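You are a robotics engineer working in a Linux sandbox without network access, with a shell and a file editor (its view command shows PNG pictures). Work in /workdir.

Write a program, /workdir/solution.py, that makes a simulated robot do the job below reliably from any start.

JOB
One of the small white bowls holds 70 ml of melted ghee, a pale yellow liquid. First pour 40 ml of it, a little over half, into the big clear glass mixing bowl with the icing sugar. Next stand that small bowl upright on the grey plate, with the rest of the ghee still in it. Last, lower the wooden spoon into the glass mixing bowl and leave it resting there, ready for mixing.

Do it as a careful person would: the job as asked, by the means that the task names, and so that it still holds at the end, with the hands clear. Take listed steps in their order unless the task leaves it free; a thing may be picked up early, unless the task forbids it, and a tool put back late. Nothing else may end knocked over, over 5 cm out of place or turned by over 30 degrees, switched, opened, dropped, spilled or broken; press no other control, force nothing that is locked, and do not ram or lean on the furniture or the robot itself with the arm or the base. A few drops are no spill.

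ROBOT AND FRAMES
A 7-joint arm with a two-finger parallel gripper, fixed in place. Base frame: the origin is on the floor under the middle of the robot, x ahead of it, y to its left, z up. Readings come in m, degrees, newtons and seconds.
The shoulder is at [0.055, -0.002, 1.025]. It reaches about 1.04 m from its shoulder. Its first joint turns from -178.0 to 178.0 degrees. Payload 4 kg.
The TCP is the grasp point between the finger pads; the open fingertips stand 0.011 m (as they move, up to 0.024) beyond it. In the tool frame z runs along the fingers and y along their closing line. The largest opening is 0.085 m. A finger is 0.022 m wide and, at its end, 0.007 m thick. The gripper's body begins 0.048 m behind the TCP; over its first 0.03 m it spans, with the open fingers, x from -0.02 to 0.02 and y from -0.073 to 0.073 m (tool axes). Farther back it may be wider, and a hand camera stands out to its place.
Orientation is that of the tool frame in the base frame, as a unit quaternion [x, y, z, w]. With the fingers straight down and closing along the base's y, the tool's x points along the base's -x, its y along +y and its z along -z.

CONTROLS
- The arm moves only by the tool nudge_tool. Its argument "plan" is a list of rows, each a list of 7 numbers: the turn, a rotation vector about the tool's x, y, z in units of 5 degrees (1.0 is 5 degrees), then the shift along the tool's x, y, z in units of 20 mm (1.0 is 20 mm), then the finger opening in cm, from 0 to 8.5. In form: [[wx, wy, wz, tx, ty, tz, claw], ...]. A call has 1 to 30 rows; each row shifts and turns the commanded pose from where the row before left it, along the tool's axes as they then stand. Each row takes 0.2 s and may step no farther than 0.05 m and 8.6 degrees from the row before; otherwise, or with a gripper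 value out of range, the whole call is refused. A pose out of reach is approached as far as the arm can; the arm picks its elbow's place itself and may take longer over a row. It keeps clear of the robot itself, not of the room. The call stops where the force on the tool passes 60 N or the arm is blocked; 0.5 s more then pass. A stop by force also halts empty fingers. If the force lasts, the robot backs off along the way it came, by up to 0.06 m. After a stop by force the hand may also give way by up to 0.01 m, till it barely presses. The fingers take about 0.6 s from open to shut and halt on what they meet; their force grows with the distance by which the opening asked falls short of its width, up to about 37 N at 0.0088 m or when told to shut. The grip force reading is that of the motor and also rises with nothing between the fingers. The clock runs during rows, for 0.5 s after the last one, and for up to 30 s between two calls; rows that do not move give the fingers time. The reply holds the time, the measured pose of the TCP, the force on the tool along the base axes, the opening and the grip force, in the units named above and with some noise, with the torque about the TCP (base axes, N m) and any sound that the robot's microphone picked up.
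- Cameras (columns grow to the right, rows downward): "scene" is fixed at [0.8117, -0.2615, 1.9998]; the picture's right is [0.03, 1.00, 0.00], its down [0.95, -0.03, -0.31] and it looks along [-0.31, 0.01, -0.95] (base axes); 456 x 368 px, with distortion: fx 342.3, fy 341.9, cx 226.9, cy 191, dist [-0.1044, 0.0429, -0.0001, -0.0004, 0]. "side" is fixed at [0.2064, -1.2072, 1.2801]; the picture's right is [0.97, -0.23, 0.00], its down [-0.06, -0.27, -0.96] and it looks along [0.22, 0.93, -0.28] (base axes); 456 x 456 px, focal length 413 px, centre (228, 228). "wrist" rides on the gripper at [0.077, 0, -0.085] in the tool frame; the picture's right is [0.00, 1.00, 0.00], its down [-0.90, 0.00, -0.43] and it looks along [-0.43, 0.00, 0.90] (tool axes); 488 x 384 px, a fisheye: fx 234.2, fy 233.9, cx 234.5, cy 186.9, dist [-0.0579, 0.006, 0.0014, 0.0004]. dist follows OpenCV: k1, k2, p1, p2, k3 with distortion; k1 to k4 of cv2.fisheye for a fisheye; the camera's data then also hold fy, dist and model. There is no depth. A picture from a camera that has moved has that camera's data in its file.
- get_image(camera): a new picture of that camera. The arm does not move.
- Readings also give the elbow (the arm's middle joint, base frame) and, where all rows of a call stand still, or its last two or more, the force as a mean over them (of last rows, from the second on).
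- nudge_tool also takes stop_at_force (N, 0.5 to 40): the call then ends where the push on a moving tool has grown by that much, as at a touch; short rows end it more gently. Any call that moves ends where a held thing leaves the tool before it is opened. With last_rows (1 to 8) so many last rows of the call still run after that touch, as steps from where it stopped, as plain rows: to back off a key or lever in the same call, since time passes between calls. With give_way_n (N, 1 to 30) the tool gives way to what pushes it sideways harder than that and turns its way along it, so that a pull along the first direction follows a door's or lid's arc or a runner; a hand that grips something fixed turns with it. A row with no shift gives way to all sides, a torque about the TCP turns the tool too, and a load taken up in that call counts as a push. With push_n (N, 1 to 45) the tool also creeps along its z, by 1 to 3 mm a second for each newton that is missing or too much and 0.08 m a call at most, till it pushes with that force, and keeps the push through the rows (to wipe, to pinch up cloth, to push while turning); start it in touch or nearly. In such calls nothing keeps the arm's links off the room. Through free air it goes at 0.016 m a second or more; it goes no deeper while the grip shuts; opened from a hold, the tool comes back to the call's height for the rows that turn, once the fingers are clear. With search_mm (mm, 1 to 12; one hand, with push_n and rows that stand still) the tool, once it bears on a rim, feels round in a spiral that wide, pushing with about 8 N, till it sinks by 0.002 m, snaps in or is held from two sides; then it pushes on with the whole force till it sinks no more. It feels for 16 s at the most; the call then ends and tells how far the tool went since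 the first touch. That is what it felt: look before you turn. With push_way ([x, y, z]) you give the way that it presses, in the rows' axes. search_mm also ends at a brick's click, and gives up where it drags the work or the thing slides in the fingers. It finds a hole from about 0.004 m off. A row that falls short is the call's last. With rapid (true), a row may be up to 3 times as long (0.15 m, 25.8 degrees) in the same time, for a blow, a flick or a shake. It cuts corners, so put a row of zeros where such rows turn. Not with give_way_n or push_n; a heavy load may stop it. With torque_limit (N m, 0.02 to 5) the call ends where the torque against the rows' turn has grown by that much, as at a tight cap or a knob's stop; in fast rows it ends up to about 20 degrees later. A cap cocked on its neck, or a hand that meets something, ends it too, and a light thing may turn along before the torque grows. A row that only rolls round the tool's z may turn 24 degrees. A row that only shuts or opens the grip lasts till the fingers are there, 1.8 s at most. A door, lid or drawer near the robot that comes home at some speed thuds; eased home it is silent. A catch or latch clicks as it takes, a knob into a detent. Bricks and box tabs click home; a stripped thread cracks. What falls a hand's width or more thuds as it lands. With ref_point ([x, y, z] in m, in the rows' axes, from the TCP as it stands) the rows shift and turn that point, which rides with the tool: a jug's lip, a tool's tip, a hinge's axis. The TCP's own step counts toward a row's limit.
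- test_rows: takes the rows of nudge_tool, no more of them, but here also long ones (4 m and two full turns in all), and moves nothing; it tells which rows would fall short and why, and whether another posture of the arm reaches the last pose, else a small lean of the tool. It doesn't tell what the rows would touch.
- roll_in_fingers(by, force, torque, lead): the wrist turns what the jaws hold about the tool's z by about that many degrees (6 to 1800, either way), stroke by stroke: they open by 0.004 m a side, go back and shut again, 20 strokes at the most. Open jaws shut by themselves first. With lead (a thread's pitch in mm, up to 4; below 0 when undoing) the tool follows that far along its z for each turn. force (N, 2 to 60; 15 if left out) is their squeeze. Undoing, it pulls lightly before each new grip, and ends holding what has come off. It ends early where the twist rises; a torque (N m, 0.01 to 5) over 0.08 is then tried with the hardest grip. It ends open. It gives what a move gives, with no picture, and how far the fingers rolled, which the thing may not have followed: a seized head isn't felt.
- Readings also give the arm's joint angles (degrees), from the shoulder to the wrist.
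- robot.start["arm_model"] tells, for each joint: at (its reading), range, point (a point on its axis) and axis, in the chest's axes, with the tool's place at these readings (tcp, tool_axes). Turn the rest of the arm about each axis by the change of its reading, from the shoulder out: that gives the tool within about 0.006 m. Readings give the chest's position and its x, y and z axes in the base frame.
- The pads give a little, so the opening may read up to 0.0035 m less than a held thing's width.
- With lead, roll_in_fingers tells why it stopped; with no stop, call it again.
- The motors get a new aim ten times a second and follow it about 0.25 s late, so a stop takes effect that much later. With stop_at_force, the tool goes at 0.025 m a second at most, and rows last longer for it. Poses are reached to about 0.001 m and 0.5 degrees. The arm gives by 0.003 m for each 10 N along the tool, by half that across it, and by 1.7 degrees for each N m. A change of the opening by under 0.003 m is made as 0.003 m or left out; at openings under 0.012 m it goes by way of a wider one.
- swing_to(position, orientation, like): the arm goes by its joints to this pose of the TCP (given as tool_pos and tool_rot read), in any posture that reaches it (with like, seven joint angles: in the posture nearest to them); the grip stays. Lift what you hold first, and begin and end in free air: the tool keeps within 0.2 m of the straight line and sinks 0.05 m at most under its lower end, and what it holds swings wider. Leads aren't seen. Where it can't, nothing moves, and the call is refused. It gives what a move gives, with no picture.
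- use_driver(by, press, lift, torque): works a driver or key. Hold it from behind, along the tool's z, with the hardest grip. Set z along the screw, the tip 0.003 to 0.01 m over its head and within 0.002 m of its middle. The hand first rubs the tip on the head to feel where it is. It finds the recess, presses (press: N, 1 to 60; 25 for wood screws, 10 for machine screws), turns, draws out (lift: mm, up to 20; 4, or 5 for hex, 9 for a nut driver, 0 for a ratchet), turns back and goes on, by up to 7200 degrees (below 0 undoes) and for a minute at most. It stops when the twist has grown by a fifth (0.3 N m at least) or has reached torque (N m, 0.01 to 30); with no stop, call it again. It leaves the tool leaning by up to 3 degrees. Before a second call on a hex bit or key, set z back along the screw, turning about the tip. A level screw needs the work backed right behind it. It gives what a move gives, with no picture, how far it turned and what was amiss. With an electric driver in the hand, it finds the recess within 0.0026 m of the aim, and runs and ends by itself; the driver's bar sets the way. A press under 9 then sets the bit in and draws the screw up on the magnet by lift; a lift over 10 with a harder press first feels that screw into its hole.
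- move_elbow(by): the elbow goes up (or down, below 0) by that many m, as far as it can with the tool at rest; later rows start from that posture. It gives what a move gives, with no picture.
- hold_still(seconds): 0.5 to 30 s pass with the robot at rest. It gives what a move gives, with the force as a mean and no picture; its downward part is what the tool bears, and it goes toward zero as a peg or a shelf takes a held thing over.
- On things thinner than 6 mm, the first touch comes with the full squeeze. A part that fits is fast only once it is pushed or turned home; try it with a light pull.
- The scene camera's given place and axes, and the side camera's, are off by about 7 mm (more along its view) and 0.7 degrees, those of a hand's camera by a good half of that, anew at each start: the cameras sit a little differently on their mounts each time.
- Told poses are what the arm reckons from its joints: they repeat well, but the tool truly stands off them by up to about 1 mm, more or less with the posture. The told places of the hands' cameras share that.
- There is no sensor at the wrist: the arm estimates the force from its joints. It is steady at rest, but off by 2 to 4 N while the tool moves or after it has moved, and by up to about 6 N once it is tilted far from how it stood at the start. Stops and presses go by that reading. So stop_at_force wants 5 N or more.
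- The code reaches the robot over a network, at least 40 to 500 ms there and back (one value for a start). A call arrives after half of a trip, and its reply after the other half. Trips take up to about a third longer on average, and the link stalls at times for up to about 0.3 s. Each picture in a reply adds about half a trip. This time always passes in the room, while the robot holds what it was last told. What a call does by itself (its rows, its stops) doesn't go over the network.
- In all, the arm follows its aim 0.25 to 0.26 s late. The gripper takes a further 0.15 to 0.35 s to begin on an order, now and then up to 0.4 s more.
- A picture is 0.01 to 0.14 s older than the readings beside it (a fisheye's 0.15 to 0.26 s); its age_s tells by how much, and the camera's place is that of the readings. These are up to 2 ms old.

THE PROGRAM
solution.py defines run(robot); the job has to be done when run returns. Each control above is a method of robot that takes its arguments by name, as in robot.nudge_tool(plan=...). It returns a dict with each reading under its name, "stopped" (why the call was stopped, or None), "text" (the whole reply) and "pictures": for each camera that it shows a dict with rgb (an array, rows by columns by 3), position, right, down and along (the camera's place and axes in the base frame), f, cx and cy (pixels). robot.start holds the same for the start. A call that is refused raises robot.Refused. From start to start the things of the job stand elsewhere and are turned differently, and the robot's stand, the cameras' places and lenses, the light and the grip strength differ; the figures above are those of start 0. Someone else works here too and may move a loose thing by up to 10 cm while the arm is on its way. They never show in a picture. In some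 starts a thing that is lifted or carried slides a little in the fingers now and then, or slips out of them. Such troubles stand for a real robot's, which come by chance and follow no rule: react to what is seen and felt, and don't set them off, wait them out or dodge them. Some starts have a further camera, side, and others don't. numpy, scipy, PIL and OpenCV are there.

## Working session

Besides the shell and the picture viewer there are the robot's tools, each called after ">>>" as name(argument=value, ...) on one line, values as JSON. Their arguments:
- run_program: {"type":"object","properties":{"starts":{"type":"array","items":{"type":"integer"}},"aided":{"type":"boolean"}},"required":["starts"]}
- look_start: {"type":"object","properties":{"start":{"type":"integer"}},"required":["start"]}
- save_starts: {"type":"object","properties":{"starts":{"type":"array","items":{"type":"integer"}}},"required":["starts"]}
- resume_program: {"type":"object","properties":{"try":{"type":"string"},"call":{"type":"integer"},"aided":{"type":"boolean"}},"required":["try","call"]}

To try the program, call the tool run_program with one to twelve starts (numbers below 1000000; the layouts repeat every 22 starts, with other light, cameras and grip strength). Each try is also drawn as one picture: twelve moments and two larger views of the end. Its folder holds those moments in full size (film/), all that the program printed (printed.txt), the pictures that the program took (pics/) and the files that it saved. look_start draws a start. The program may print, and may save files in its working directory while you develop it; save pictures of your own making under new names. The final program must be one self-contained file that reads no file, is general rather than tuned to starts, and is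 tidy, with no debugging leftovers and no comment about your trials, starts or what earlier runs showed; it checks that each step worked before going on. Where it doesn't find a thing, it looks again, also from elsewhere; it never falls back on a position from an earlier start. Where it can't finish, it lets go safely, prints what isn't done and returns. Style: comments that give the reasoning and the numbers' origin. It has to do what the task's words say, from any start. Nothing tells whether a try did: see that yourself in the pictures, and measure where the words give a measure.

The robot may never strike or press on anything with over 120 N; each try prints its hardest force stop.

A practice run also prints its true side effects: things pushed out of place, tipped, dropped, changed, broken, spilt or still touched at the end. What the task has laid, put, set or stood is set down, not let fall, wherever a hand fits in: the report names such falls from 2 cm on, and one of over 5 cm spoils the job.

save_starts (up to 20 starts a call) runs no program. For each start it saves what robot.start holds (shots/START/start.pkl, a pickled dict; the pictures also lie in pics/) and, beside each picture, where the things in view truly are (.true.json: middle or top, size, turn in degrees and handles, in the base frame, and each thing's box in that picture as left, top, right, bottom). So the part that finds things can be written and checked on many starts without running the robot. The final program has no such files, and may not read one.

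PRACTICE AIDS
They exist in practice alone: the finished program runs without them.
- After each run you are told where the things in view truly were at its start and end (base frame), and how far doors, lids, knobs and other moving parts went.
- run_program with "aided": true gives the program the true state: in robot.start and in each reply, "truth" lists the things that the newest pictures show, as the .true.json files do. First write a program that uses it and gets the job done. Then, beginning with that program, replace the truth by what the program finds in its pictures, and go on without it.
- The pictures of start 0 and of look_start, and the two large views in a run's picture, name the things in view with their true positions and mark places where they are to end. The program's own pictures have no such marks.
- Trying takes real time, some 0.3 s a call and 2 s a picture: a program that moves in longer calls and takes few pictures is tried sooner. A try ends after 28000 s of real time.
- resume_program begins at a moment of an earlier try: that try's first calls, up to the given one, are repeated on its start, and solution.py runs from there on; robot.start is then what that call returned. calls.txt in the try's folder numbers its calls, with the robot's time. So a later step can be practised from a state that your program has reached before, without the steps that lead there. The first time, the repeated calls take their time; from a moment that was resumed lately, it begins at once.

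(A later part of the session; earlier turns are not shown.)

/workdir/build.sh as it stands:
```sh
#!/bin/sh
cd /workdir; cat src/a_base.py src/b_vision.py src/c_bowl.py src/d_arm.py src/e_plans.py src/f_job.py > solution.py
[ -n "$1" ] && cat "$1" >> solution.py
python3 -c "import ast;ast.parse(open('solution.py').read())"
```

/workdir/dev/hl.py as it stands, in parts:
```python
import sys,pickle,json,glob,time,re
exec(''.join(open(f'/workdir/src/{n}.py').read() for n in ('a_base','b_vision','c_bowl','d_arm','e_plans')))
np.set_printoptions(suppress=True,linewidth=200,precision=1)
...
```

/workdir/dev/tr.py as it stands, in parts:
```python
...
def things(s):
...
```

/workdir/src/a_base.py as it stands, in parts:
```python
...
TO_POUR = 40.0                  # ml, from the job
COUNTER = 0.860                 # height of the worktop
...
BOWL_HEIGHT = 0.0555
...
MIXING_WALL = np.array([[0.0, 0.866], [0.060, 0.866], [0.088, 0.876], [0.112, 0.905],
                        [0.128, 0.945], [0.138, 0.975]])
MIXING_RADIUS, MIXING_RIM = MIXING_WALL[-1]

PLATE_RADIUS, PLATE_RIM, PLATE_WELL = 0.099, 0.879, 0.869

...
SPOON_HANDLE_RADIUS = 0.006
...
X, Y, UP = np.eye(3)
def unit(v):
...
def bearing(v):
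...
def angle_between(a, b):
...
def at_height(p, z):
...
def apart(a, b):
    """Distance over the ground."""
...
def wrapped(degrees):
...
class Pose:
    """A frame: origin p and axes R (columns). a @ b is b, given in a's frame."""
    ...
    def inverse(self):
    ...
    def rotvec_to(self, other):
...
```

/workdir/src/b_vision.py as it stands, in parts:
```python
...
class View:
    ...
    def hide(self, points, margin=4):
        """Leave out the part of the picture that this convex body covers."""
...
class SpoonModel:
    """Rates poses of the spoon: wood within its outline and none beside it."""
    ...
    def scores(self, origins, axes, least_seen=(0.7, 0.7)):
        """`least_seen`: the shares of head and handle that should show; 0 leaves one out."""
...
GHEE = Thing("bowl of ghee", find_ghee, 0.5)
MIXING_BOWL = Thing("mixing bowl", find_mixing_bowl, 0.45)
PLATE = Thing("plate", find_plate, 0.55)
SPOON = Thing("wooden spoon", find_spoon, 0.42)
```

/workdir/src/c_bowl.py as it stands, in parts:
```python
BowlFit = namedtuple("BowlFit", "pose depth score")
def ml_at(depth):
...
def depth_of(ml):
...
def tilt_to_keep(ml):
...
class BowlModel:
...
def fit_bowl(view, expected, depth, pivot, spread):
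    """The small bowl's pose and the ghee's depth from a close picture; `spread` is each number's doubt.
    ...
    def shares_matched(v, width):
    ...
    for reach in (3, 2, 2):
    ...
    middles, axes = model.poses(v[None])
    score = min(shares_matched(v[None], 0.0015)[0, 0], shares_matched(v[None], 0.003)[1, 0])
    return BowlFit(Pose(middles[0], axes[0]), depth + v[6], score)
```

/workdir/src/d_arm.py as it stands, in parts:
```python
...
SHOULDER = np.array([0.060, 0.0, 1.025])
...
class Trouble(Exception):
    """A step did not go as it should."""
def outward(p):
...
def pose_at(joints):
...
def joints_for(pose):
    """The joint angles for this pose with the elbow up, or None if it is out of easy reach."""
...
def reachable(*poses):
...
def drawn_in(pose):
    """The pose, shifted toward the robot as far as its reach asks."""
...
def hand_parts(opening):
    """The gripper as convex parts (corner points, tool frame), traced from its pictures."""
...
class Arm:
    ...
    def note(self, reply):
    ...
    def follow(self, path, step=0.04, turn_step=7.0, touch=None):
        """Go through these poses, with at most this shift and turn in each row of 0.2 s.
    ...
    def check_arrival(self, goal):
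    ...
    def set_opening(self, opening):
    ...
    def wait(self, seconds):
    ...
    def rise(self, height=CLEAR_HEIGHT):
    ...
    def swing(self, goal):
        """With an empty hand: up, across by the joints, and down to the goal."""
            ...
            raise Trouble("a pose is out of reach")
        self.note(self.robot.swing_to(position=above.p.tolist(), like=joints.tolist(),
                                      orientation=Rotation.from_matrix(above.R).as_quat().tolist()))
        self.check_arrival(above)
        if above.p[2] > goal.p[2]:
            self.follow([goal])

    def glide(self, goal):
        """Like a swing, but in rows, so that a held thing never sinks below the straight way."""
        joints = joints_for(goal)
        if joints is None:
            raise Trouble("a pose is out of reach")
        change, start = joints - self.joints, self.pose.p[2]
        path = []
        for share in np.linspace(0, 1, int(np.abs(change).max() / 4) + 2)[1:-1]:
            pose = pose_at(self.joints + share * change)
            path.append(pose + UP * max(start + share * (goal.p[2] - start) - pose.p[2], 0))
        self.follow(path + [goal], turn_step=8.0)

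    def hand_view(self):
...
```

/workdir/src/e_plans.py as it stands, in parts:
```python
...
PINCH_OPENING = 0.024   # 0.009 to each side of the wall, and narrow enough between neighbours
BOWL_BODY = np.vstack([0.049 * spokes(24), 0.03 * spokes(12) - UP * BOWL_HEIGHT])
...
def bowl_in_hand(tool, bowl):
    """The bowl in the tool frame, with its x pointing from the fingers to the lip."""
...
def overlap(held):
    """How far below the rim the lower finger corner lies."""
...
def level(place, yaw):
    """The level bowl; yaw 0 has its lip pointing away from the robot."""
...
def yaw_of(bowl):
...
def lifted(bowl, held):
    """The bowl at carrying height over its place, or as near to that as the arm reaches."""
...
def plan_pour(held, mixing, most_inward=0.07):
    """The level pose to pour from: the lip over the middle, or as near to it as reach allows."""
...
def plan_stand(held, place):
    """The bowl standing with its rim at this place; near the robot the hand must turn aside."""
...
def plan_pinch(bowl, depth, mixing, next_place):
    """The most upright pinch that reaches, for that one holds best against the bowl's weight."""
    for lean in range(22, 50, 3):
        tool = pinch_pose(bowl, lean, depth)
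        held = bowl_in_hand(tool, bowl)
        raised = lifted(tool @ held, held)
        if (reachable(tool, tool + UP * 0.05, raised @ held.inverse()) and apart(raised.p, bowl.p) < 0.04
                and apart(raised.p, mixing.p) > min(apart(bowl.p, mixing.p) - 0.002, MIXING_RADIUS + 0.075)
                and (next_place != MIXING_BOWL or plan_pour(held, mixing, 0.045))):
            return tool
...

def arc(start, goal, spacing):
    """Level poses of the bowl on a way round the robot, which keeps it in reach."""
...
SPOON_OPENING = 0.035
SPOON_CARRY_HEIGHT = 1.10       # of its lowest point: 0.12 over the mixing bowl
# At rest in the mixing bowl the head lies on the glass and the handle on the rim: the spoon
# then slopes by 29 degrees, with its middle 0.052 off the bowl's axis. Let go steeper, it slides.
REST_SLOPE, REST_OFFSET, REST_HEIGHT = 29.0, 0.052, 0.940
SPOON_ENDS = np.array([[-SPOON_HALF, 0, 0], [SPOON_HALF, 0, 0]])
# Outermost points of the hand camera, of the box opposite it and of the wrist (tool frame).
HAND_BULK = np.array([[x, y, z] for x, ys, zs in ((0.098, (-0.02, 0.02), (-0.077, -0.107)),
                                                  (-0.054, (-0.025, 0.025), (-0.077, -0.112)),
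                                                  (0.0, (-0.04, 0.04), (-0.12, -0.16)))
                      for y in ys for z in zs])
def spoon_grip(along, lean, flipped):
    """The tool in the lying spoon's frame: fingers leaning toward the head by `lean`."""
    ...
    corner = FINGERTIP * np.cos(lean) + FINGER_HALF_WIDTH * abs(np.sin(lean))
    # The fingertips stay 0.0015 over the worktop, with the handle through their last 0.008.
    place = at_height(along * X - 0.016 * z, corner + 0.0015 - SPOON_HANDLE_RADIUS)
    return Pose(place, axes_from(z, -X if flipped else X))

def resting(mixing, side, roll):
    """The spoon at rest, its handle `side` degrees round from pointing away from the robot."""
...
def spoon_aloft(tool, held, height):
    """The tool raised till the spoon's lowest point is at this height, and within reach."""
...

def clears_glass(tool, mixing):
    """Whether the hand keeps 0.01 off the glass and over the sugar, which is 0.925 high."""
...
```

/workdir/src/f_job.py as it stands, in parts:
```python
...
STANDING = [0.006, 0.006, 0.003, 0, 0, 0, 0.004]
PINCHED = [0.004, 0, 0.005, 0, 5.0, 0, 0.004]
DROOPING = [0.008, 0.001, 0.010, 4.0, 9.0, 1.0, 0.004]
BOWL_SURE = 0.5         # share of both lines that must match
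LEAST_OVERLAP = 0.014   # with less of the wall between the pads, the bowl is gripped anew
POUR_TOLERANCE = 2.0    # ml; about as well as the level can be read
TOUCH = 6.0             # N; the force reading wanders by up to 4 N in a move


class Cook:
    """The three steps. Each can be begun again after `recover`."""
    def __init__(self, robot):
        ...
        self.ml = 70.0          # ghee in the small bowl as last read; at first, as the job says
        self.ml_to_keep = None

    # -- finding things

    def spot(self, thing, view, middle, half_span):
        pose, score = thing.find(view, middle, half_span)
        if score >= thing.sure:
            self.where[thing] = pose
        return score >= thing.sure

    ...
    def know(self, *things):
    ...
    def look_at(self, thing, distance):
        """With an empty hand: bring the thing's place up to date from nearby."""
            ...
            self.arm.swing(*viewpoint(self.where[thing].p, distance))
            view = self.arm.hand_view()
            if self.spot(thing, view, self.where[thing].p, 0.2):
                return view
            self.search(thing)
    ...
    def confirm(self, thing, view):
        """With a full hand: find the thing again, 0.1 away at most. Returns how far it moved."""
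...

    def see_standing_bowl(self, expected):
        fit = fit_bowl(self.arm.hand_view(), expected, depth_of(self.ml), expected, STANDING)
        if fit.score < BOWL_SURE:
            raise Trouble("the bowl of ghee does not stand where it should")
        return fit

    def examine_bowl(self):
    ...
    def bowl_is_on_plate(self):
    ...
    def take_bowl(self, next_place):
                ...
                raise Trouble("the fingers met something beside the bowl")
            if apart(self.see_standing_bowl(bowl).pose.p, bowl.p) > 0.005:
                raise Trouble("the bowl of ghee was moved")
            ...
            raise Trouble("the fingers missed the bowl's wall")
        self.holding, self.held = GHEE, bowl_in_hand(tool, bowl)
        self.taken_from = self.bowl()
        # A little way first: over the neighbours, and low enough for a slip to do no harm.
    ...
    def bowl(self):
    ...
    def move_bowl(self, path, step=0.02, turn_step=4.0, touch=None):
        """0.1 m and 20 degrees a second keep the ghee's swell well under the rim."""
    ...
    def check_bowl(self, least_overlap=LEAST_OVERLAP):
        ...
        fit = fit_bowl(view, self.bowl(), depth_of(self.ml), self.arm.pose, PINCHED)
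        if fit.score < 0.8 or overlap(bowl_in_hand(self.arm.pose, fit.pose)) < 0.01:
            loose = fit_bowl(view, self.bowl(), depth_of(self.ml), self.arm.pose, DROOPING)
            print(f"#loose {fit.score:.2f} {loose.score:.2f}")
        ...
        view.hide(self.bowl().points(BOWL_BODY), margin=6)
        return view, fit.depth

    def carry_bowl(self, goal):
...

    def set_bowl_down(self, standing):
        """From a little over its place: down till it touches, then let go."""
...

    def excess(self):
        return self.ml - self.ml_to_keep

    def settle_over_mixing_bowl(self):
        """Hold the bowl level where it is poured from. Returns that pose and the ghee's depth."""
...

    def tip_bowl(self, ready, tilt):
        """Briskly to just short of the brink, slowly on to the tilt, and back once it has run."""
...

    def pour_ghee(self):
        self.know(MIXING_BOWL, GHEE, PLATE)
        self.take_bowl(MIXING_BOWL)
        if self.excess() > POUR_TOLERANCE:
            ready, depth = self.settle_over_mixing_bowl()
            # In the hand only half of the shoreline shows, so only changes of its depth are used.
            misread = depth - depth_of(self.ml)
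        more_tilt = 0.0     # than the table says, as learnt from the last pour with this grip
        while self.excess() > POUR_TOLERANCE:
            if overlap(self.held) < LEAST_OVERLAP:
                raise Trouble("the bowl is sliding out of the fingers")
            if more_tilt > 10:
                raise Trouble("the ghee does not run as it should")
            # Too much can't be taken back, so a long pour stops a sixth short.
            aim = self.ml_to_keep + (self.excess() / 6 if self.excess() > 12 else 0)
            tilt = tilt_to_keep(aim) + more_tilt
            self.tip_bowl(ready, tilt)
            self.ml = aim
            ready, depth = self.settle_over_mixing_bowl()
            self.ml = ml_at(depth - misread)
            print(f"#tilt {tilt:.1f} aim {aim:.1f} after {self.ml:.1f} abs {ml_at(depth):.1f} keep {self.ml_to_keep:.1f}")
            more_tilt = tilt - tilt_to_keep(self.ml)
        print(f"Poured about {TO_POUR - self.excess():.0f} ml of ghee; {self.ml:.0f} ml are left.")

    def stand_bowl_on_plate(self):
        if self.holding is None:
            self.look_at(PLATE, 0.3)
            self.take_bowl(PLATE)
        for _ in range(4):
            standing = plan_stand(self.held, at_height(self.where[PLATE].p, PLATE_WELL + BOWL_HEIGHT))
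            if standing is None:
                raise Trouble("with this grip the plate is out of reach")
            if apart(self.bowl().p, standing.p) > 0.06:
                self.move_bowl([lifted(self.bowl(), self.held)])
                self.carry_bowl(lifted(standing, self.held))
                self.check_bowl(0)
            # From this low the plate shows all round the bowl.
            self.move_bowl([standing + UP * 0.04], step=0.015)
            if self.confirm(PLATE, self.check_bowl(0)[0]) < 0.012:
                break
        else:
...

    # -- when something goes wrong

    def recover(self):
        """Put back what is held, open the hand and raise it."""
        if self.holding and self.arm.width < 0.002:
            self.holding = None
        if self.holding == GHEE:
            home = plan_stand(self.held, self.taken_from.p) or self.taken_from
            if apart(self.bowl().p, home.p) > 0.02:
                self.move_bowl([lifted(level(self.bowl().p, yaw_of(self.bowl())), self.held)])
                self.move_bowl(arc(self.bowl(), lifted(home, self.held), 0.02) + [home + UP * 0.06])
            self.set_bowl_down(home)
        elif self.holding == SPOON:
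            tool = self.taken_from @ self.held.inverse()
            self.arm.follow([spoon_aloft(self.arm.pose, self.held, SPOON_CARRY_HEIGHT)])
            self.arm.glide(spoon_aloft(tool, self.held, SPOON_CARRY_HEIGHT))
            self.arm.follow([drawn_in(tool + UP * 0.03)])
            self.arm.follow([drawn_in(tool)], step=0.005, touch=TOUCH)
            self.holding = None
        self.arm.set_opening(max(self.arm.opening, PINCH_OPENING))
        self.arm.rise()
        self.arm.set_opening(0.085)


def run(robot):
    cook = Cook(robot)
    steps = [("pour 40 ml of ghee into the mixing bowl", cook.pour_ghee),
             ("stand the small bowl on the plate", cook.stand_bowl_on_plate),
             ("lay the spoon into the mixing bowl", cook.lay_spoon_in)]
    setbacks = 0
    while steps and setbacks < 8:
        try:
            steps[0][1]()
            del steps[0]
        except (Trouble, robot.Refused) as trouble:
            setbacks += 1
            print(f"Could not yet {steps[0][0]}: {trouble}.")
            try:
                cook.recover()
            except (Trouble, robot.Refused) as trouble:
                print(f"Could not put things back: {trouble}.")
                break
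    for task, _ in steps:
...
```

```bash
cd /workdir; cp -r src src_012 && python3 - <<'E'
import re
def sub(f,a,b,n=1):
    s=open(f).read(); assert s.count(a)>=1,(f,a); assert n!=1 or s.count(a)==1,(f,a,s.count(a)); open(f,'w').write(s.replace(a,b))
A,B,C,D,P,J=[f'src/{n}.py' for n in ('a_base','b_vision','c_bowl','d_arm','e_plans','f_job')]
sub(A,"0.099, 0.879, 0.869","0.099, 0.879, 0.866")
sub(C,'''    score = min(shares_matched(v[None], 0.0015)[0, 0], shares_matched(v[None], 0.003)[1, 0])
    return BowlFit(Pose(middles[0], axes[0]), depth + v[6], score)
''','''    rim, shore = shares_matched(v[None], 0.0015)[0, 0], shares_matched(v[None], 0.003)[1, 0]
    # A lamp mirrored in the ghee can hide the shoreline; the expected depth then stands.
    return BowlFit(Pose(middles[0], axes[0]), depth + (v[6] if shore > 0.5 else 0), (2 * rim + shore) / 3)
''')
sub(D,'''        self.note(self.robot.swing_to(position=above.p.tolist(), like=joints.tolist(),
                                      orientation=Rotation.from_matrix(above.R).as_quat().tolist()))
        self.check_arrival(above)
''','''        try:
            self.note(self.robot.swing_to(position=above.p.tolist(), like=joints.tolist(),
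                                          orientation=Rotation.from_matrix(above.R).as_quat().tolist()))
        except self.robot.Refused:      # close to the robot, the joints' own way may dip too low
            self.glide(above)
        self.check_arrival(above)
''')
sub(D,'''    def glide(self, goal):
        """Like a swing, but in rows, so that a held thing never sinks below the straight way."""
        joints = joints_for(goal)
        if joints is None:
            raise Trouble("a pose is out of reach")
        change, start = joints - self.joints, self.pose.p[2]
        path = []
        for share in np.linspace(0, 1, int(np.abs(change).max() / 4) + 2)[1:-1]:
            pose = pose_at(self.joints + share * change)
            path.append(pose + UP * max(start + share * (goal.p[2] - start) - pose.p[2], 0))
''','''    def glide(self, goal, load=((0, 0, 0),)):
        """Like a swing, but in rows, so that no point of the load (tool frame) dips on the way."""
        joints = joints_for(goal)
        if joints is None:
            raise Trouble("a pose is out of reach")
        change, path = joints - self.joints, []
        ends = [pose.points(load)[:, 2].min() for pose in (self.pose, goal)]
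        for share in np.linspace(0, 1, int(np.abs(change).max() / 4) + 2)[1:-1]:
            pose = pose_at(self.joints + share * change)
            dip = np.interp(share, [0, 1], ends) - pose.points(load)[:, 2].min()
            path.append(drawn_in(pose + UP * max(dip, 0)))
''')
sub(P,'''    """The most upright pinch that reaches, for that one holds best against the bowl's weight."""
    for lean in range(22, 50, 3):
''','''    """The most upright pinch that reaches, for that one holds best against the bowl's weight.

    If it can, it leaves reach to spare: each degree that the bowl slides round costs 0.007.
    """
    for most_inward, lean in itertools.product((0.01, 0.025, 0.045), range(22, 50, 3)):
''')
sub(P,"plan_pour(held, mixing, 0.045))","plan_pour(held, mixing, most_inward))")
sub(P,"SPOON_CARRY_HEIGHT = 1.10       # of its lowest point: 0.12 over the mixing bowl","SPOON_CARRY_HEIGHT = 1.05       # of its lowest point: the head may droop by 0.07 over the mixing bowl")
sub(P,'''    # The fingertips stay 0.0015 over the worktop, with the handle through their last 0.008.
    place = at_height(along * X - 0.016 * z, corner + 0.0015 - SPOON_HANDLE_RADIUS)
''','''    # The handle is so low that the fingertips must graze the worktop to get round it. Aimed
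    # 0.0015 into it, they press with about 3 N. The handle runs through their last 0.008.
    place = at_height(along * X - 0.016 * z, corner - 0.0015 - SPOON_HANDLE_RADIUS)
''')
s=open(P).read()
s=s[:s.index('def clears_glass')]+'''def hand_and_glass(tool, mixing):
    """For each outer point of the hand: its height, and how far it is outside the mixing bowl's glass."""
    points = tool.points(np.vstack([HAND_BULK, *hand_parts(SPOON_OPENING)[::2]]))
    wall = np.interp(points[:, 2], MIXING_WALL[1:, 1], MIXING_WALL[1:, 0])
    return points[:, 2], np.linalg.norm(points[:, :2] - mixing.p[:2], axis=1) - wall


def plan_rest(held, mixing):
    """The easiest way to lay the spoon in with this grip, or None.

    The handle sticks out by 0.045, so it is kept from pointing at the wall behind the bowl.
    """
    ways = itertools.product(range(60, 301, 15), range(-40, 41, 10))
    for rest in sorted(Rest((roll / 20) ** 2 + ((side - 180) / 90) ** 4, side, roll) for side, roll in ways):
        tool = resting(mixing, rest.side, rest.roll) @ held.inverse()
        entry = spoon_aloft(tool, held, SPOON_ENTRY_HEIGHT)
        if not reachable(tool, tool + UP * 0.03, entry, spoon_aloft(tool, held, SPOON_CARRY_HEIGHT)):
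            continue
        # The hand keeps 0.01 off the glass and over the sugar, which is 0.925 high.
        height, outside = hand_and_glass(tool, mixing)
        if apart(entry.p, tool.p) < 0.07 and np.all((height > MIXING_RIM + 0.01) | (outside < -0.01) & (height > 0.935)):
            return rest
    return None


def spoon_grips(spoon, mixing):
    """The grips that reach the lying spoon, as (awkwardness, tool pose), the easiest first.

    Easiest is a slight pen grip near the middle, with the camera on the side of the head.
    """
    grips = itertools.product(np.arange(-0.075, 0.041, 0.02), range(-45, 46, 5), (False, True))
    for awkward, *grip in sorted((((along + 0.035) / 0.04) ** 2 + ((lean - 10) / 25) ** 2 + 3 * flipped,
                                  along, lean, flipped) for along, lean, flipped in grips):
        tool = spoon @ spoon_grip(*grip)
        height, outside = hand_and_glass(tool, mixing)
        if (reachable(tool, tool + UP * 0.07, spoon_aloft(tool, tool.inverse() @ spoon, SPOON_CARRY_HEIGHT))
                and tool.points(HAND_BULK)[:, 2].min() > COUNTER + 0.04
                and np.all((height > MIXING_RIM + 0.01) | (outside > 0.04))):
            yield awkward, tool


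def plan_spoon_grip(spoon, mixing):
    """The grip that best serves both to take the spoon and to lay it in; else any that takes it."""
    least, best = np.inf, None
    for awkward, tool in spoon_grips(spoon, mixing):
        if awkward >= least:
            break
        rest = plan_rest(tool.inverse() @ spoon, mixing)
        awkward += rest.awkward if rest else 100
        if awkward < least:
            least, best = awkward, tool
    if best is None:
        raise Trouble("the spoon is out of reach")
    return best


'''
s=s.replace('''SPOON_ENDS = ''','''Rest = namedtuple("Rest", "awkward side roll")
SPOON_ENDS = ''').replace('''# At rest in the mixing bowl the head''','''SPOON_ENTRY_HEIGHT = 1.00       # likewise, for the last look before it goes in
# At rest in the mixing bowl the head''')
open(P,'w').write(s)

s=open(J).read()
s=s.replace("BOWL_SURE = 0.5         # share of both lines that must match","BOWL_SURE = 0.55        # score from which a fit is believed")
s=s.replace("fit.score < 0.8 or overlap","fit.score < 0.85 or overlap")
s=s.replace('''TOUCH = 6.0             # N; the force reading wanders by up to 4 N in a move
''','''TOUCH = 6.0             # N; the force reading wanders by up to 4 N in a move
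MOST_SETBACKS = 14
''')
s=s.replace('''        self.ml_to_keep = None

''','''        self.ml_to_keep = None
        self.misread = 0.0      # how much too deep the ghee looks with the present grip

''')
s=s.replace('''        if score >= thing.sure:
            self.where[thing] = pose
''','''        print(f"#spot {thing.name} {score:.2f} {np.round(pose.p[:2] * 1000)}")
        if score >= thing.sure:
            self.where[thing] = pose
''')
s=s.replace('''        self.holding, self.held = GHEE, bowl_in_hand(tool, bowl)
''','''        self.holding, self.held, self.misread = GHEE, bowl_in_hand(tool, bowl), 0.0
''')
s=s.replace('''        view = self.arm.hand_view()
        fit = fit_bowl(view, self.bowl(), depth_of(self.ml), self.arm.pose, PINCHED)
''','''        view, depth = self.arm.hand_view(), depth_of(self.ml) + self.misread
        fit = fit_bowl(view, self.bowl(), depth, self.arm.pose, PINCHED)
''').replace("loose = fit_bowl(view, self.bowl(), depth_of(self.ml), self.arm.pose, DROOPING)","loose = fit_bowl(view, self.bowl(), depth, self.arm.pose, DROOPING)")
s=s.replace("        return view, fit.depth\n","        return view, fit.depth - self.misread\n")
a=s.index("    def set_bowl_down"); b=s.index("    def excess")
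s=s[:a]+'''    def lower_bowl(self, standing):
        """From a little over its place, down till it touches. Returns whether it is low enough."""
        self.move_bowl([standing + UP * 0.012], step=0.012)
        touched = self.move_bowl([standing + UP * -0.008], step=0.004, touch=TOUCH)
        print(f"#set down {touched} gap {(self.bowl().p[2] - standing.p[2]) * 1000:.1f}")
        return self.bowl().p[2] < standing.p[2] + 0.007

    def release_bowl(self, standing):
        self.where[GHEE] = Pose(at_height(self.bowl().p, standing.p[2]))
        self.arm.set_opening(PINCH_OPENING)
        self.holding = None
        self.arm.follow([drawn_in(self.arm.pose + UP * 0.045)], step=0.015)

'''+s[b:]
a=s.index("    def settle_over_mixing_bowl"); b=s.index("    def tip_bowl")
s=s[:a]+'''    def read_level(self):
        """Hold the bowl level and still. Returns the picture and the ghee's depth."""
        for _ in range(4):
            self.arm.wait(1.5)      # the ghee sways for about a second
            reading = self.check_bowl(0)
            if angle_between(self.bowl().R[:, 2], UP) < 2.5:
                return reading
            self.move_bowl([level(self.bowl().p, yaw_of(self.bowl()))])
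        raise Trouble("the bowl does not stay level in the fingers")

    def settle_over_mixing_bowl(self):
        """Hold the bowl where it is poured from. Returns that pose and the ghee's depth."""
        depth = None
        for _ in range(6):
            ready = plan_pour(self.held, self.where[MIXING_BOWL])
            if ready is None:
                raise Trouble("with this grip the mixing bowl is out of reach")
            if depth is not None and apart(ready.p, self.bowl().p) < 0.02:
                self.move_bowl([ready])
                return ready, depth
            self.carry_bowl(ready)
            view, depth = self.read_level()
            self.confirm(MIXING_BOWL, view)
        raise Trouble("the bowl does not come to rest over the mixing bowl")

'''+s[b:]
a=s.index("    def pour_ghee"); b=s.index("    # -- when something goes wrong")
s=s[:a]+'''    def pour_ghee(self):
        self.know(MIXING_BOWL, GHEE, PLATE)
        self.take_bowl(MIXING_BOWL)
        more_tilt = 0.0     # than the table says, as learnt from the last pour with this grip
        while self.excess() > POUR_TOLERANCE:
            if more_tilt > 10:
                raise Trouble("the ghee does not run as it should")
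            ready, depth = self.settle_over_mixing_bowl()
            if overlap(self.held) < LEAST_OVERLAP:
                raise Trouble("the bowl is sliding out of the fingers")
            # In the hand only half of the shoreline shows, so only changes of its depth are used.
            self.misread += depth - depth_of(self.ml)
            # Too much can't be taken back, so a long pour stops a sixth short.
            aim = self.ml_to_keep + (self.excess() / 6 if self.excess() > 12 else 0)
            tilt = tilt_to_keep(aim) + more_tilt
            self.tip_bowl(ready, tilt)
            self.ml = aim       # the next fit starts from this
            self.ml = ml_at(self.read_level()[1])
            print(f"#tilt {tilt:.1f} aim {aim:.1f} after {self.ml:.1f} misread {self.misread * 1000:.1f} keep {self.ml_to_keep:.1f}")
            more_tilt = tilt - tilt_to_keep(self.ml)
        print(f"Poured about {TO_POUR - self.excess():.0f} ml of ghee; {self.ml:.0f} ml are left.")

    def bring_bowl_to_plate(self):
        """Returns the bowl's pose on the plate, once it stands there, still in the fingers."""
        for _ in range(5):
            standing = plan_stand(self.held, at_height(self.where[PLATE].p, PLATE_WELL + BOWL_HEIGHT))
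            if standing is None:
                raise Trouble("with this grip the plate is out of reach")
            if apart(self.bowl().p, standing.p) > 0.06:
                self.move_bowl([lifted(self.bowl(), self.held)])
                self.carry_bowl(lifted(standing, self.held))
                self.check_bowl(0)
            # From this low the plate shows all round the bowl.
            self.move_bowl([standing + UP * 0.04], step=0.015)
            if self.confirm(PLATE, self.check_bowl(0)[0]) < 0.012:
                low_enough = self.lower_bowl(standing)
                self.spot(PLATE, self.check_bowl(0)[0], standing.p, 0.14)
                if low_enough and apart(self.where[PLATE].p, standing.p) < 0.025:
                    return standing
                self.move_bowl([self.bowl() + UP * 0.04], step=0.015)
        raise Trouble("the bowl does not come to stand in the middle of the plate")

    def stand_bowl_on_plate(self):
        if self.holding is None:
            self.look_at(PLATE, 0.3)
            self.look_at(GHEE, 0.25)
        if self.holding or not self.bowl_is_on_plate():
            if self.holding is None:
                self.take_bowl(PLATE)
            self.release_bowl(self.bring_bowl_to_plate())
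            self.arm.opening = 0.085
            self.arm.follow([drawn_in(Pose(at_height(self.arm.pose.p, 1.02), self.arm.pose.R))])
            view = self.arm.hand_view()
            self.where[GHEE] = self.see_standing_bowl(view, self.where[GHEE])
            view.hide(self.where[GHEE].points(BOWL_BODY))
            self.confirm(PLATE, view)
            if not self.bowl_is_on_plate():
                raise Trouble("the bowl is not in the middle of the plate")
        print("The small bowl stands on the plate.")

    # -- the spoon

    def take_spoon(self):
        self.look_at(SPOON, 0.28)
        spoon = self.where[SPOON]
        tool = plan_spoon_grip(spoon, self.where[MIXING_BOWL])
        held = tool.inverse() @ spoon
        self.arm.set_opening(SPOON_OPENING)
        self.arm.swing(tool + UP * 0.05)
        # From this close its ends hardly show, but its line is seen better.
        spoon, score = SpoonModel(self.arm.hand_view()).fit(spoon, spoon, [0.001, 0.005, 0, 0, 0, 1.5])
        print(f"#spoon hover {score:.2f} {apart(spoon.p, self.where[SPOON].p) * 1000:.1f} lean {np.degrees(np.arcsin(held.R[2, 0])):.0f}")
        if score < SPOON.sure or apart(spoon.p, self.where[SPOON].p) > 0.02:
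            raise Trouble("the spoon is not where it was")
        tool = spoon @ held.inverse()
        self.arm.follow([tool + UP * 0.015], step=0.02)
        self.arm.follow([tool], step=0.005, touch=TOUCH)
        if self.arm.pose.p[2] > tool.p[2] + 0.004:
            raise Trouble("the fingers met something beside the spoon")
        self.arm.set_opening(0)
        if not 0.008 < self.arm.width < 0.018:      # the handle is 0.012 thick
            raise Trouble("the fingers missed the spoon")
        self.held = self.arm.pose.inverse() @ spoon
        self.check_spoon()
        self.holding, self.taken_from = SPOON, spoon
        self.arm.follow([drawn_in(self.arm.pose + UP * 0.04)], step=0.015)

    def check_spoon(self):
        """See that the fingers hold the spoon about where they should. Returns the picture."""
        if self.arm.width < 0.006:
            raise Trouble("the spoon slipped out of the fingers")
        view = self.arm.hand_view()
        spoon = self.arm.pose @ self.held
        # It can be off along its handle, and pitch about the line between the pads.
        pads = Pose(spoon.p + spoon.R[:, 0] * self.held.inverse().points([0, 0, 0.016])[0], spoon.R)
        seen, score = SpoonModel(view).fit(spoon, pads, [0.02, 0.001, 0.001, 0, 6.0, 0.5])
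        print(f"#spoon held {score:.2f} {np.round(spoon.R.T @ (seen.p - spoon.p) * 1000)} {np.round(np.degrees(spoon.rotvec_to(seen)))} w {self.arm.width}")
        if score < 0.3 or np.linalg.norm(seen.p - spoon.p) > 0.03:
            raise Trouble("the spoon sits badly in the fingers")
        return view

    def carry_spoon(self, spoon):
        """Up, and across till it is over this pose."""
        start, goal = (spoon_aloft(tool, self.held, SPOON_CARRY_HEIGHT)
                       for tool in (self.arm.pose, spoon @ self.held.inverse()))
        self.arm.follow([start], step=0.025)
        self.arm.glide(goal, np.vstack([self.held.points(SPOON_ENDS), HAND_BULK]))

    def set_spoon_down(self, spoon):
        """Down till it bears. An end that touches first gives way, by turning in the fingers."""
        tool = spoon @ self.held.inverse()
        self.arm.follow([drawn_in(tool + UP * 0.03)], step=0.015)
        touched = self.arm.follow([drawn_in(tool + UP * -0.015)], step=0.005, touch=TOUCH)
        print(f"#spoon down {touched} {np.round((self.arm.pose.p - tool.p) * 1000)}")
        self.arm.set_opening(SPOON_OPENING)
        self.holding = None
        self.arm.follow([self.arm.pose + self.arm.pose.R[:, 2] * -0.03], step=0.015)

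    def fetch_spoon_nearer(self):
        """Lay it 0.12 toward the plate: between two things on the worktop there is worktop."""
        plate, spoon = self.where[PLATE].p, self.taken_from
        nearer = spoon + 0.12 * unit(at_height(plate - spoon.p, 0))
        if min(apart(p, plate) for p in (nearer.p, *nearer.points(SPOON_ENDS))) < PLATE_RADIUS + 0.03:
            raise Trouble("no grip brings the spoon into the mixing bowl")
        self.arm.follow([drawn_in(nearer @ self.held.inverse() + UP * 0.04)], step=0.015)
        self.where[SPOON] = self.taken_from = nearer
        self.set_spoon_down(nearer)

    def bring_spoon_to_mixing_bowl(self):
        """Returns the pose in which it will rest, once it hangs over that."""
        for _ in range(4):
            rest = plan_rest(self.held, self.where[MIXING_BOWL])
            if rest is None:
                raise Trouble("with this grip the mixing bowl is out of reach")
            spoon = resting(self.where[MIXING_BOWL], rest.side, rest.roll)
            self.carry_spoon(spoon)
            self.arm.follow([spoon_aloft(spoon @ self.held.inverse(), self.held, SPOON_ENTRY_HEIGHT)], step=0.025)
            if self.confirm(MIXING_BOWL, self.check_spoon()) < 0.02:
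                return resting(self.where[MIXING_BOWL], rest.side, rest.roll)
        raise Trouble("the spoon does not come to rest over the mixing bowl")

    def spoon_is_in(self):
        """With an empty hand: look for the spoon, leaning in the mixing bowl at any side."""
        self.arm.opening = 0.085
        model, mixing = SpoonModel(self.look_at(MIXING_BOWL, 0.3)), self.where[MIXING_BOWL]
        poses = [resting(mixing, side, 0) for side in range(0, 360, 2)]
        rough = poses[model.scores(np.array([p.p for p in poses]), np.array([p.R for p in poses])).argmax()]
        _, score = model.fit(rough, mixing, [0.012, 0.012, 0.003, 2, 2, 6])
        print(f"#spoon in {score:.2f}")
        return score >= SPOON.sure

    def lay_spoon_in(self):
        if not self.spoon_is_in():
            self.take_spoon()
            if plan_rest(self.held, self.where[MIXING_BOWL]) is None:
                self.fetch_spoon_nearer()
                self.take_spoon()
            self.set_spoon_down(self.bring_spoon_to_mixing_bowl())
            if not self.spoon_is_in():
                raise Trouble("the spoon is not seen in the mixing bowl")
        print("The spoon rests in the mixing bowl.")

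'''+s[b:]
s=s.replace('''    def see_standing_bowl(self, expected):
        fit = fit_bowl(self.arm.hand_view(), expected, depth_of(self.ml), expected, STANDING)
        if fit.score < BOWL_SURE:
            raise Trouble("the bowl of ghee does not stand where it should")
        return fit
''','''    def see_standing_bowl(self, view, expected):
        fit = fit_bowl(view, expected, depth_of(self.ml), expected, STANDING)
        print(f"#standing {fit.score:.2f} ml {ml_at(fit.depth):.1f} {np.round((fit.pose.p - expected.p) * 1000, 1)}")
        if fit.score < BOWL_SURE:
            raise Trouble("the bowl of ghee does not stand where it should")
        return fit.pose
''').replace("apart(self.see_standing_bowl(bowl).pose.p, bowl.p) > 0.005","apart(self.see_standing_bowl(self.arm.hand_view(), bowl).p, bowl.p) > 0.005")
a=s.index("    def recover")
s=s[:a]+'''    def recover(self):
        """Put back what is held, open the hand and raise it."""
        self.arm.wait(1.0)      # fingers that have lost their hold shut meanwhile
        if self.arm.width < 0.002:
            self.holding = None
        if self.holding == GHEE:
            home = plan_stand(self.held, self.taken_from.p) or self.taken_from
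            if apart(self.bowl().p, home.p) > 0.02:
                self.move_bowl([lifted(level(self.bowl().p, yaw_of(self.bowl())), self.held)])
                self.move_bowl(arc(self.bowl(), lifted(home, self.held), 0.02) + [home + UP * 0.06])
            if not self.lower_bowl(home):
                raise Trouble("something is in the way under the bowl")
            self.release_bowl(home)
        elif self.holding == SPOON:
            if apart((self.arm.pose @ self.held).p, self.taken_from.p) > 0.04:
                self.carry_spoon(self.taken_from)
            self.set_spoon_down(self.taken_from)
        self.arm.set_opening(max(self.arm.opening, PINCH_OPENING))
        self.arm.rise()
        self.arm.set_opening(0.085)


def run(robot):
    cook = Cook(robot)
    steps = [("pour 40 ml of ghee into the mixing bowl", cook.pour_ghee),
             ("stand the small bowl on the plate", cook.stand_bowl_on_plate),
             ("lay the spoon into the mixing bowl", cook.lay_spoon_in)]
    for setbacks in range(MOST_SETBACKS + 1):
        try:
            if setbacks:
                cook.recover()
            while steps and setbacks < MOST_SETBACKS:
                steps[0][1]()
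                del steps[0]
            break
        except (Trouble, robot.Refused) as trouble:
            print(f"Could not yet {steps[0][0]}: {trouble}.")
    for task, _ in steps:
        print(f"Not done: {task}.")
'''
open(J,'w').write(s)
E
cat > dev/ts.py <<'E'
exec(open('/workdir/dev/tr.py').read().split("if __name__")[0])
for s in range(22):
    b,m,pl,sp=things(s); t0=time.time()
    try:
        tool=plan_spoon_grip(sp,m); held=tool.inverse()@sp; r=plan_rest(held,m); g=held.inverse()
        print(s,f"r {apart(sp.p,SHOULDER):.2f} along {g.p[0]*1000:.0f} lean {np.degrees(np.arcsin(g.R[0,2])):.0f} flip {g.R[0,0]<0:d} {r} yawrel {wrapped(bearing(sp.R[:,0])-bearing(outward(sp.p))):.0f} mix r {apart(m.p,SHOULDER):.2f} {time.time()-t0:.1f}s")
        if r is None:
            sp=sp+0.12*unit(at_height(pl-sp.p,0)); tool=plan_spoon_grip(sp,m); held=tool.inverse()@sp; r=plan_rest(held,m); g=held.inverse()
            print('   ',f"r {apart(sp.p,SHOULDER):.2f} along {g.p[0]*1000:.0f} lean {np.degrees(np.arcsin(g.R[0,2])):.0f} flip {g.R[0,0]<0:d} {r}", min(apart(p, pl) for p in (sp.p, *sp.points(SPOON_ENDS))))
    except Trouble as e: print(s,e)
E
./build.sh; python3 dev/ts.py; python3 dev/tr.py
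```

```text
0 r 0.54 along -38 lean 10 flip 0 Rest(awkward=0.44753086419753085, side=120, roll=10) yawrel -7 mix r 0.66 0.1s
1 r 0.62 along -35 lean 0 flip 0 Rest(awkward=3.25, side=90, roll=30) yawrel -141 mix r 0.83 0.5s
2 r 0.58 along -45 lean 40 flip 0 Rest(awkward=0.0, side=180, roll=0) yawrel -73 mix r 0.78 0.3s
3 r 0.21 along -31 lean -15 flip 0 Rest(awkward=0.7322530864197532, side=105, roll=10) yawrel -19 mix r 0.62 0.0s
4 r 0.27 along -34 lean -5 flip 0 Rest(awkward=2.732253086419753, side=105, roll=30) yawrel -41 mix r 0.79 0.4s
5 r 0.40 along -38 lean 10 flip 0 Rest(awkward=2.447530864197531, side=120, roll=30) yawrel 138 mix r 0.80 0.6s
6 r 0.70 along -12 lean -10 flip 0 Rest(awkward=2.0, side=90, roll=20) yawrel 144 mix r 0.74 0.2s
7 r 0.28 along -44 lean 35 flip 0 Rest(awkward=0.0, side=180, roll=0) yawrel -82 mix r 0.75 0.1s
8 r 0.65 along -34 lean -5 flip 0 Rest(awkward=2.732253086419753, side=105, roll=30) yawrel 163 mix r 0.80 0.4s
9 r 0.64 along -35 lean 0 flip 0 Rest(awkward=3.25, side=90, roll=30) yawrel 146 mix r 0.83 0.4s
10 r 0.26 along -36 lean 5 flip 0 Rest(awkward=1.1975308641975309, side=120, roll=20) yawrel -157 mix r 0.71 0.1s
11 r 0.43 along -31 lean -15 flip 0 Rest(awkward=0.7322530864197532, side=105, roll=10) yawrel 167 mix r 0.68 0.0s
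12 r 0.59 along -38 lean 10 flip 0 Rest(awkward=4.482253086419753, side=105, roll=40) yawrel 123 mix r 0.88 1.2s
13 r 0.72 along -31 lean -15 flip 0 Rest(awkward=2.852623456790124, side=75, roll=20) yawrel 163 mix r 0.80 0.3s
14 r 0.64 along -35 lean 0 flip 0 Rest(awkward=2.732253086419753, side=105, roll=30) yawrel 147 mix r 0.80 0.4s
15 r 0.76 along -5 lean -40 flip 1 None yawrel 120 mix r 0.88 0.1s
    r 0.65 along -16 lean 5 flip 0 Rest(awkward=5.0, side=90, roll=40) 0.21100803052932438
16 r 0.69 along -63 lean 30 flip 0 Rest(awkward=0.0, side=180, roll=0) yawrel -45 mix r 0.75 0.1s
17 r 0.71 along -12 lean -10 flip 0 Rest(awkward=5.410493827160494, side=60, roll=30) yawrel 161 mix r 0.88 0.7s
18 r 0.25 along -14 lean -5 flip 0 Rest(awkward=0.7322530864197532, side=105, roll=10) yawrel 46 mix r 0.61 0.0s
19 r 0.65 along -65 lean 40 flip 0 Rest(awkward=0.2507716049382716, side=165, roll=10) yawrel -21 mix r 0.82 0.4s
20 r 0.24 along -65 lean 40 flip 0 Rest(awkward=0.0, side=180, roll=0) yawrel -76 mix r 0.80 0.1s
21 r 0.61 along -44 lean 35 flip 0 Rest(awkward=0.0, side=180, roll=0) yawrel -68 mix r 0.76 0.2s
 0 r 0.66 lean 25:  | -8: 2 yaw -85 lean 32 | -4: 2 yaw -85 lean 29 | 0: 2 yaw -85 lean 25 | 4: 2 yaw -85 lean 22 | 8: 2 yaw -85 lean 19 | 12: 2 yaw -95 lean 16
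 1 r 0.83 lean 39:  | -8: 2 yaw -84 lean 46 | -4: 2 yaw -84 lean 43 | 0: 5 yaw -94 lean 39 | 4: 30 yaw -94 lean 35 | 8: 55 yaw -94 lean 32 | 12: 85 yaw -94 lean 28
 2 r 0.78 lean 31:  | -8: 2 yaw -84 lean 38 | -4: 2 yaw -84 lean 34 | 0: 10 yaw -94 lean 31 | 4: 35 yaw -94 lean 27 | 8: 60 yaw -94 lean 24 | 12: 90 yaw -94 lean 21
 3 r 0.62 lean 25:  | -8: 2 yaw -85 lean 32 | -4: 2 yaw -85 lean 29 | 0: 2 yaw -85 lean 25 | 4: 2 yaw -85 lean 22 | 8: 2 yaw -85 lean 19 | 12: 2 yaw -85 lean 16
 4 r 0.79 lean 33:  | -8: 2 yaw -84 lean 41 | -4: 2 yaw -84 lean 37 | 0: 5 yaw -94 lean 33 | 4: 30 yaw -94 lean 30 | 8: 55 yaw -94 lean 26 | 12: 80 yaw -94 lean 23
 5 r 0.80 lean 36:  | -8: 2 yaw -84 lean 44 | -4: 2 yaw -84 lean 40 | 0: 2 yaw -94 lean 36 | 4: 20 yaw -94 lean 32 | 8: 45 yaw -94 lean 29 | 12: 70 yaw -94 lean 25
 6 r 0.74 lean 25:  | -8: 2 yaw -84 lean 32 | -4: 2 yaw -84 lean 29 | 0: 5 yaw -94 lean 25 | 4: 30 yaw -94 lean 22 | 8: 60 yaw -95 lean 19 | 12: 85 yaw -85 lean 16
 7 r 0.75 lean 28:  | -8: 2 yaw -84 lean 35 | -4: 2 yaw -84 lean 32 | 0: 2 yaw -94 lean 28 | 4: 25 yaw -94 lean 25 | 8: 50 yaw -94 lean 21 | 12: 75 yaw -95 lean 18
 8 r 0.80 lean 42:  | -8: 2 yaw -84 lean 49 | -4: 2 yaw -84 lean 46 | 0: 2 yaw -84 lean 42 | 4: 2 yaw -84 lean 38 | 8: 5 yaw -94 lean 34 | 12: 30 yaw -94 lean 31
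 9 r 0.83 lean 39:  | -8: 2 yaw -84 lean 46 | -4: 2 yaw -84 lean 43 | 0: 5 yaw -94 lean 39 | 4: 30 yaw -94 lean 35 | 8: 55 yaw -94 lean 32 | 12: 80 yaw -94 lean 28
10 r 0.71 lean 25:  | -8: 2 yaw -84 lean 32 | -4: 2 yaw -84 lean 29 | 0: 2 yaw -84 lean 25 | 4: 5 yaw -94 lean 22 | 8: 30 yaw -95 lean 19 | 12: 55 yaw -95 lean 16
11 r 0.68 lean 25:  | -8: 2 yaw -85 lean 32 | -4: 2 yaw -85 lean 29 | 0: 2 yaw -85 lean 25 | 4: 2 yaw -85 lean 22 | 8: 2 yaw -95 lean 19 | 12: 20 yaw -95 lean 16
12 r 0.88 lean 47:  | -8: 2 yaw -84 lean 55 | -4: 2 yaw -84 lean 51 | 0: 5 yaw -94 lean 47 | 4: 25 yaw -94 lean 44 | 8: 50 yaw -94 lean 40 | 12: 75 yaw -94 lean 36
13 r 0.80 lean 33:  | -8: 2 yaw -84 lean 41 | -4: 2 yaw -84 lean 37 | 0: 10 yaw -94 lean 33 | 4: 35 yaw -94 lean 30 | 8: 60 yaw -94 lean 26 | 12: 85 yaw -94 lean 23
14 r 0.80 lean 33:  | -8: 2 yaw -84 lean 41 | -4: 2 yaw -84 lean 37 | 0: 10 yaw -94 lean 33 | 4: 35 yaw -94 lean 30 | 8: 65 yaw -94 lean 26 | 12: 90 yaw -94 lean 23
15 r 0.88 lean 47:  | -8: 2 yaw -84 lean 55 | -4: 2 yaw -84 lean 51 | 0: 5 yaw -94 lean 47 | 4: 25 yaw -94 lean 44 | 8: 50 yaw -94 lean 40 | 12: 75 yaw -94 lean 36
16 r 0.75 lean 25:  | -8: 2 yaw -84 lean 32 | -4: 2 yaw -84 lean 29 | 0: 10 yaw -94 lean 25 | 4: 35 yaw -94 lean 22 | 8: 65 yaw -95 lean 19 | 12: 90 yaw -85 lean 16
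17 r 0.88 lean 47:  | -8: 2 yaw -84 lean 55 | -4: 2 yaw -84 lean 51 | 0: 2 yaw -94 lean 47 | 4: 20 yaw -94 lean 44 | 8: 45 yaw -94 lean 40 | 12: 70 yaw -94 lean 36
18 r 0.61 lean 25:  | -8: 2 yaw -85 lean 32 | -4: 2 yaw -85 lean 29 | 0: 2 yaw -85 lean 25 | 4: 2 yaw -85 lean 22 | 8: 2 yaw -85 lean 19 | 12: 2 yaw -85 lean 16
19 r 0.82 lean 36:  | -8: 2 yaw -84 lean 44 | -4: 2 yaw -84 lean 40 | 0: 5 yaw -94 lean 36 | 4: 30 yaw -94 lean 32 | 8: 55 yaw -94 lean 29 | 12: 85 yaw -94 lean 25
20 r 0.80 lean 33:  | -8: 2 yaw -84 lean 41 | -4: 2 yaw -84 lean 37 | 0: 10 yaw -94 lean 33 | 4: 35 yaw -94 lean 30 | 8: 60 yaw -94 lean 26 | 12: 90 yaw -94 lean 23
21 r 0.76 lean 28:  | -8: 2 yaw -84 lean 35 | -4: 2 yaw -84 lean 32 | 0: 10 yaw -94 lean 28 | 4: 35 yaw -94 lean 25 | 8: 60 yaw -94 lean 21 | 12: 85 yaw -95 lean 18
```

```bash
cd /workdir; python3 - <<'E'
J='src/f_job.py'; s=open(J).read()
s=s.replace("[standing + UP * -0.008], step=0.004, touch=TOUCH)","[standing + UP * -0.008], step=CREEP, touch=TOUCH)")
s=s.replace("[drawn_in(tool + UP * -0.015)], step=0.005, touch=TOUCH)","[drawn_in(tool + UP * -0.015)], step=CREEP, touch=TOUCH)")
s=s.replace("MOST_SETBACKS = 14\n","CREEP = 0.002           # per row; a stop comes 0.25 s late, which then adds 8 N at most\nMOST_SETBACKS = 14\n")
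open(J,'w').write(s)
E
./build.sh
```

```text
(no output)
```

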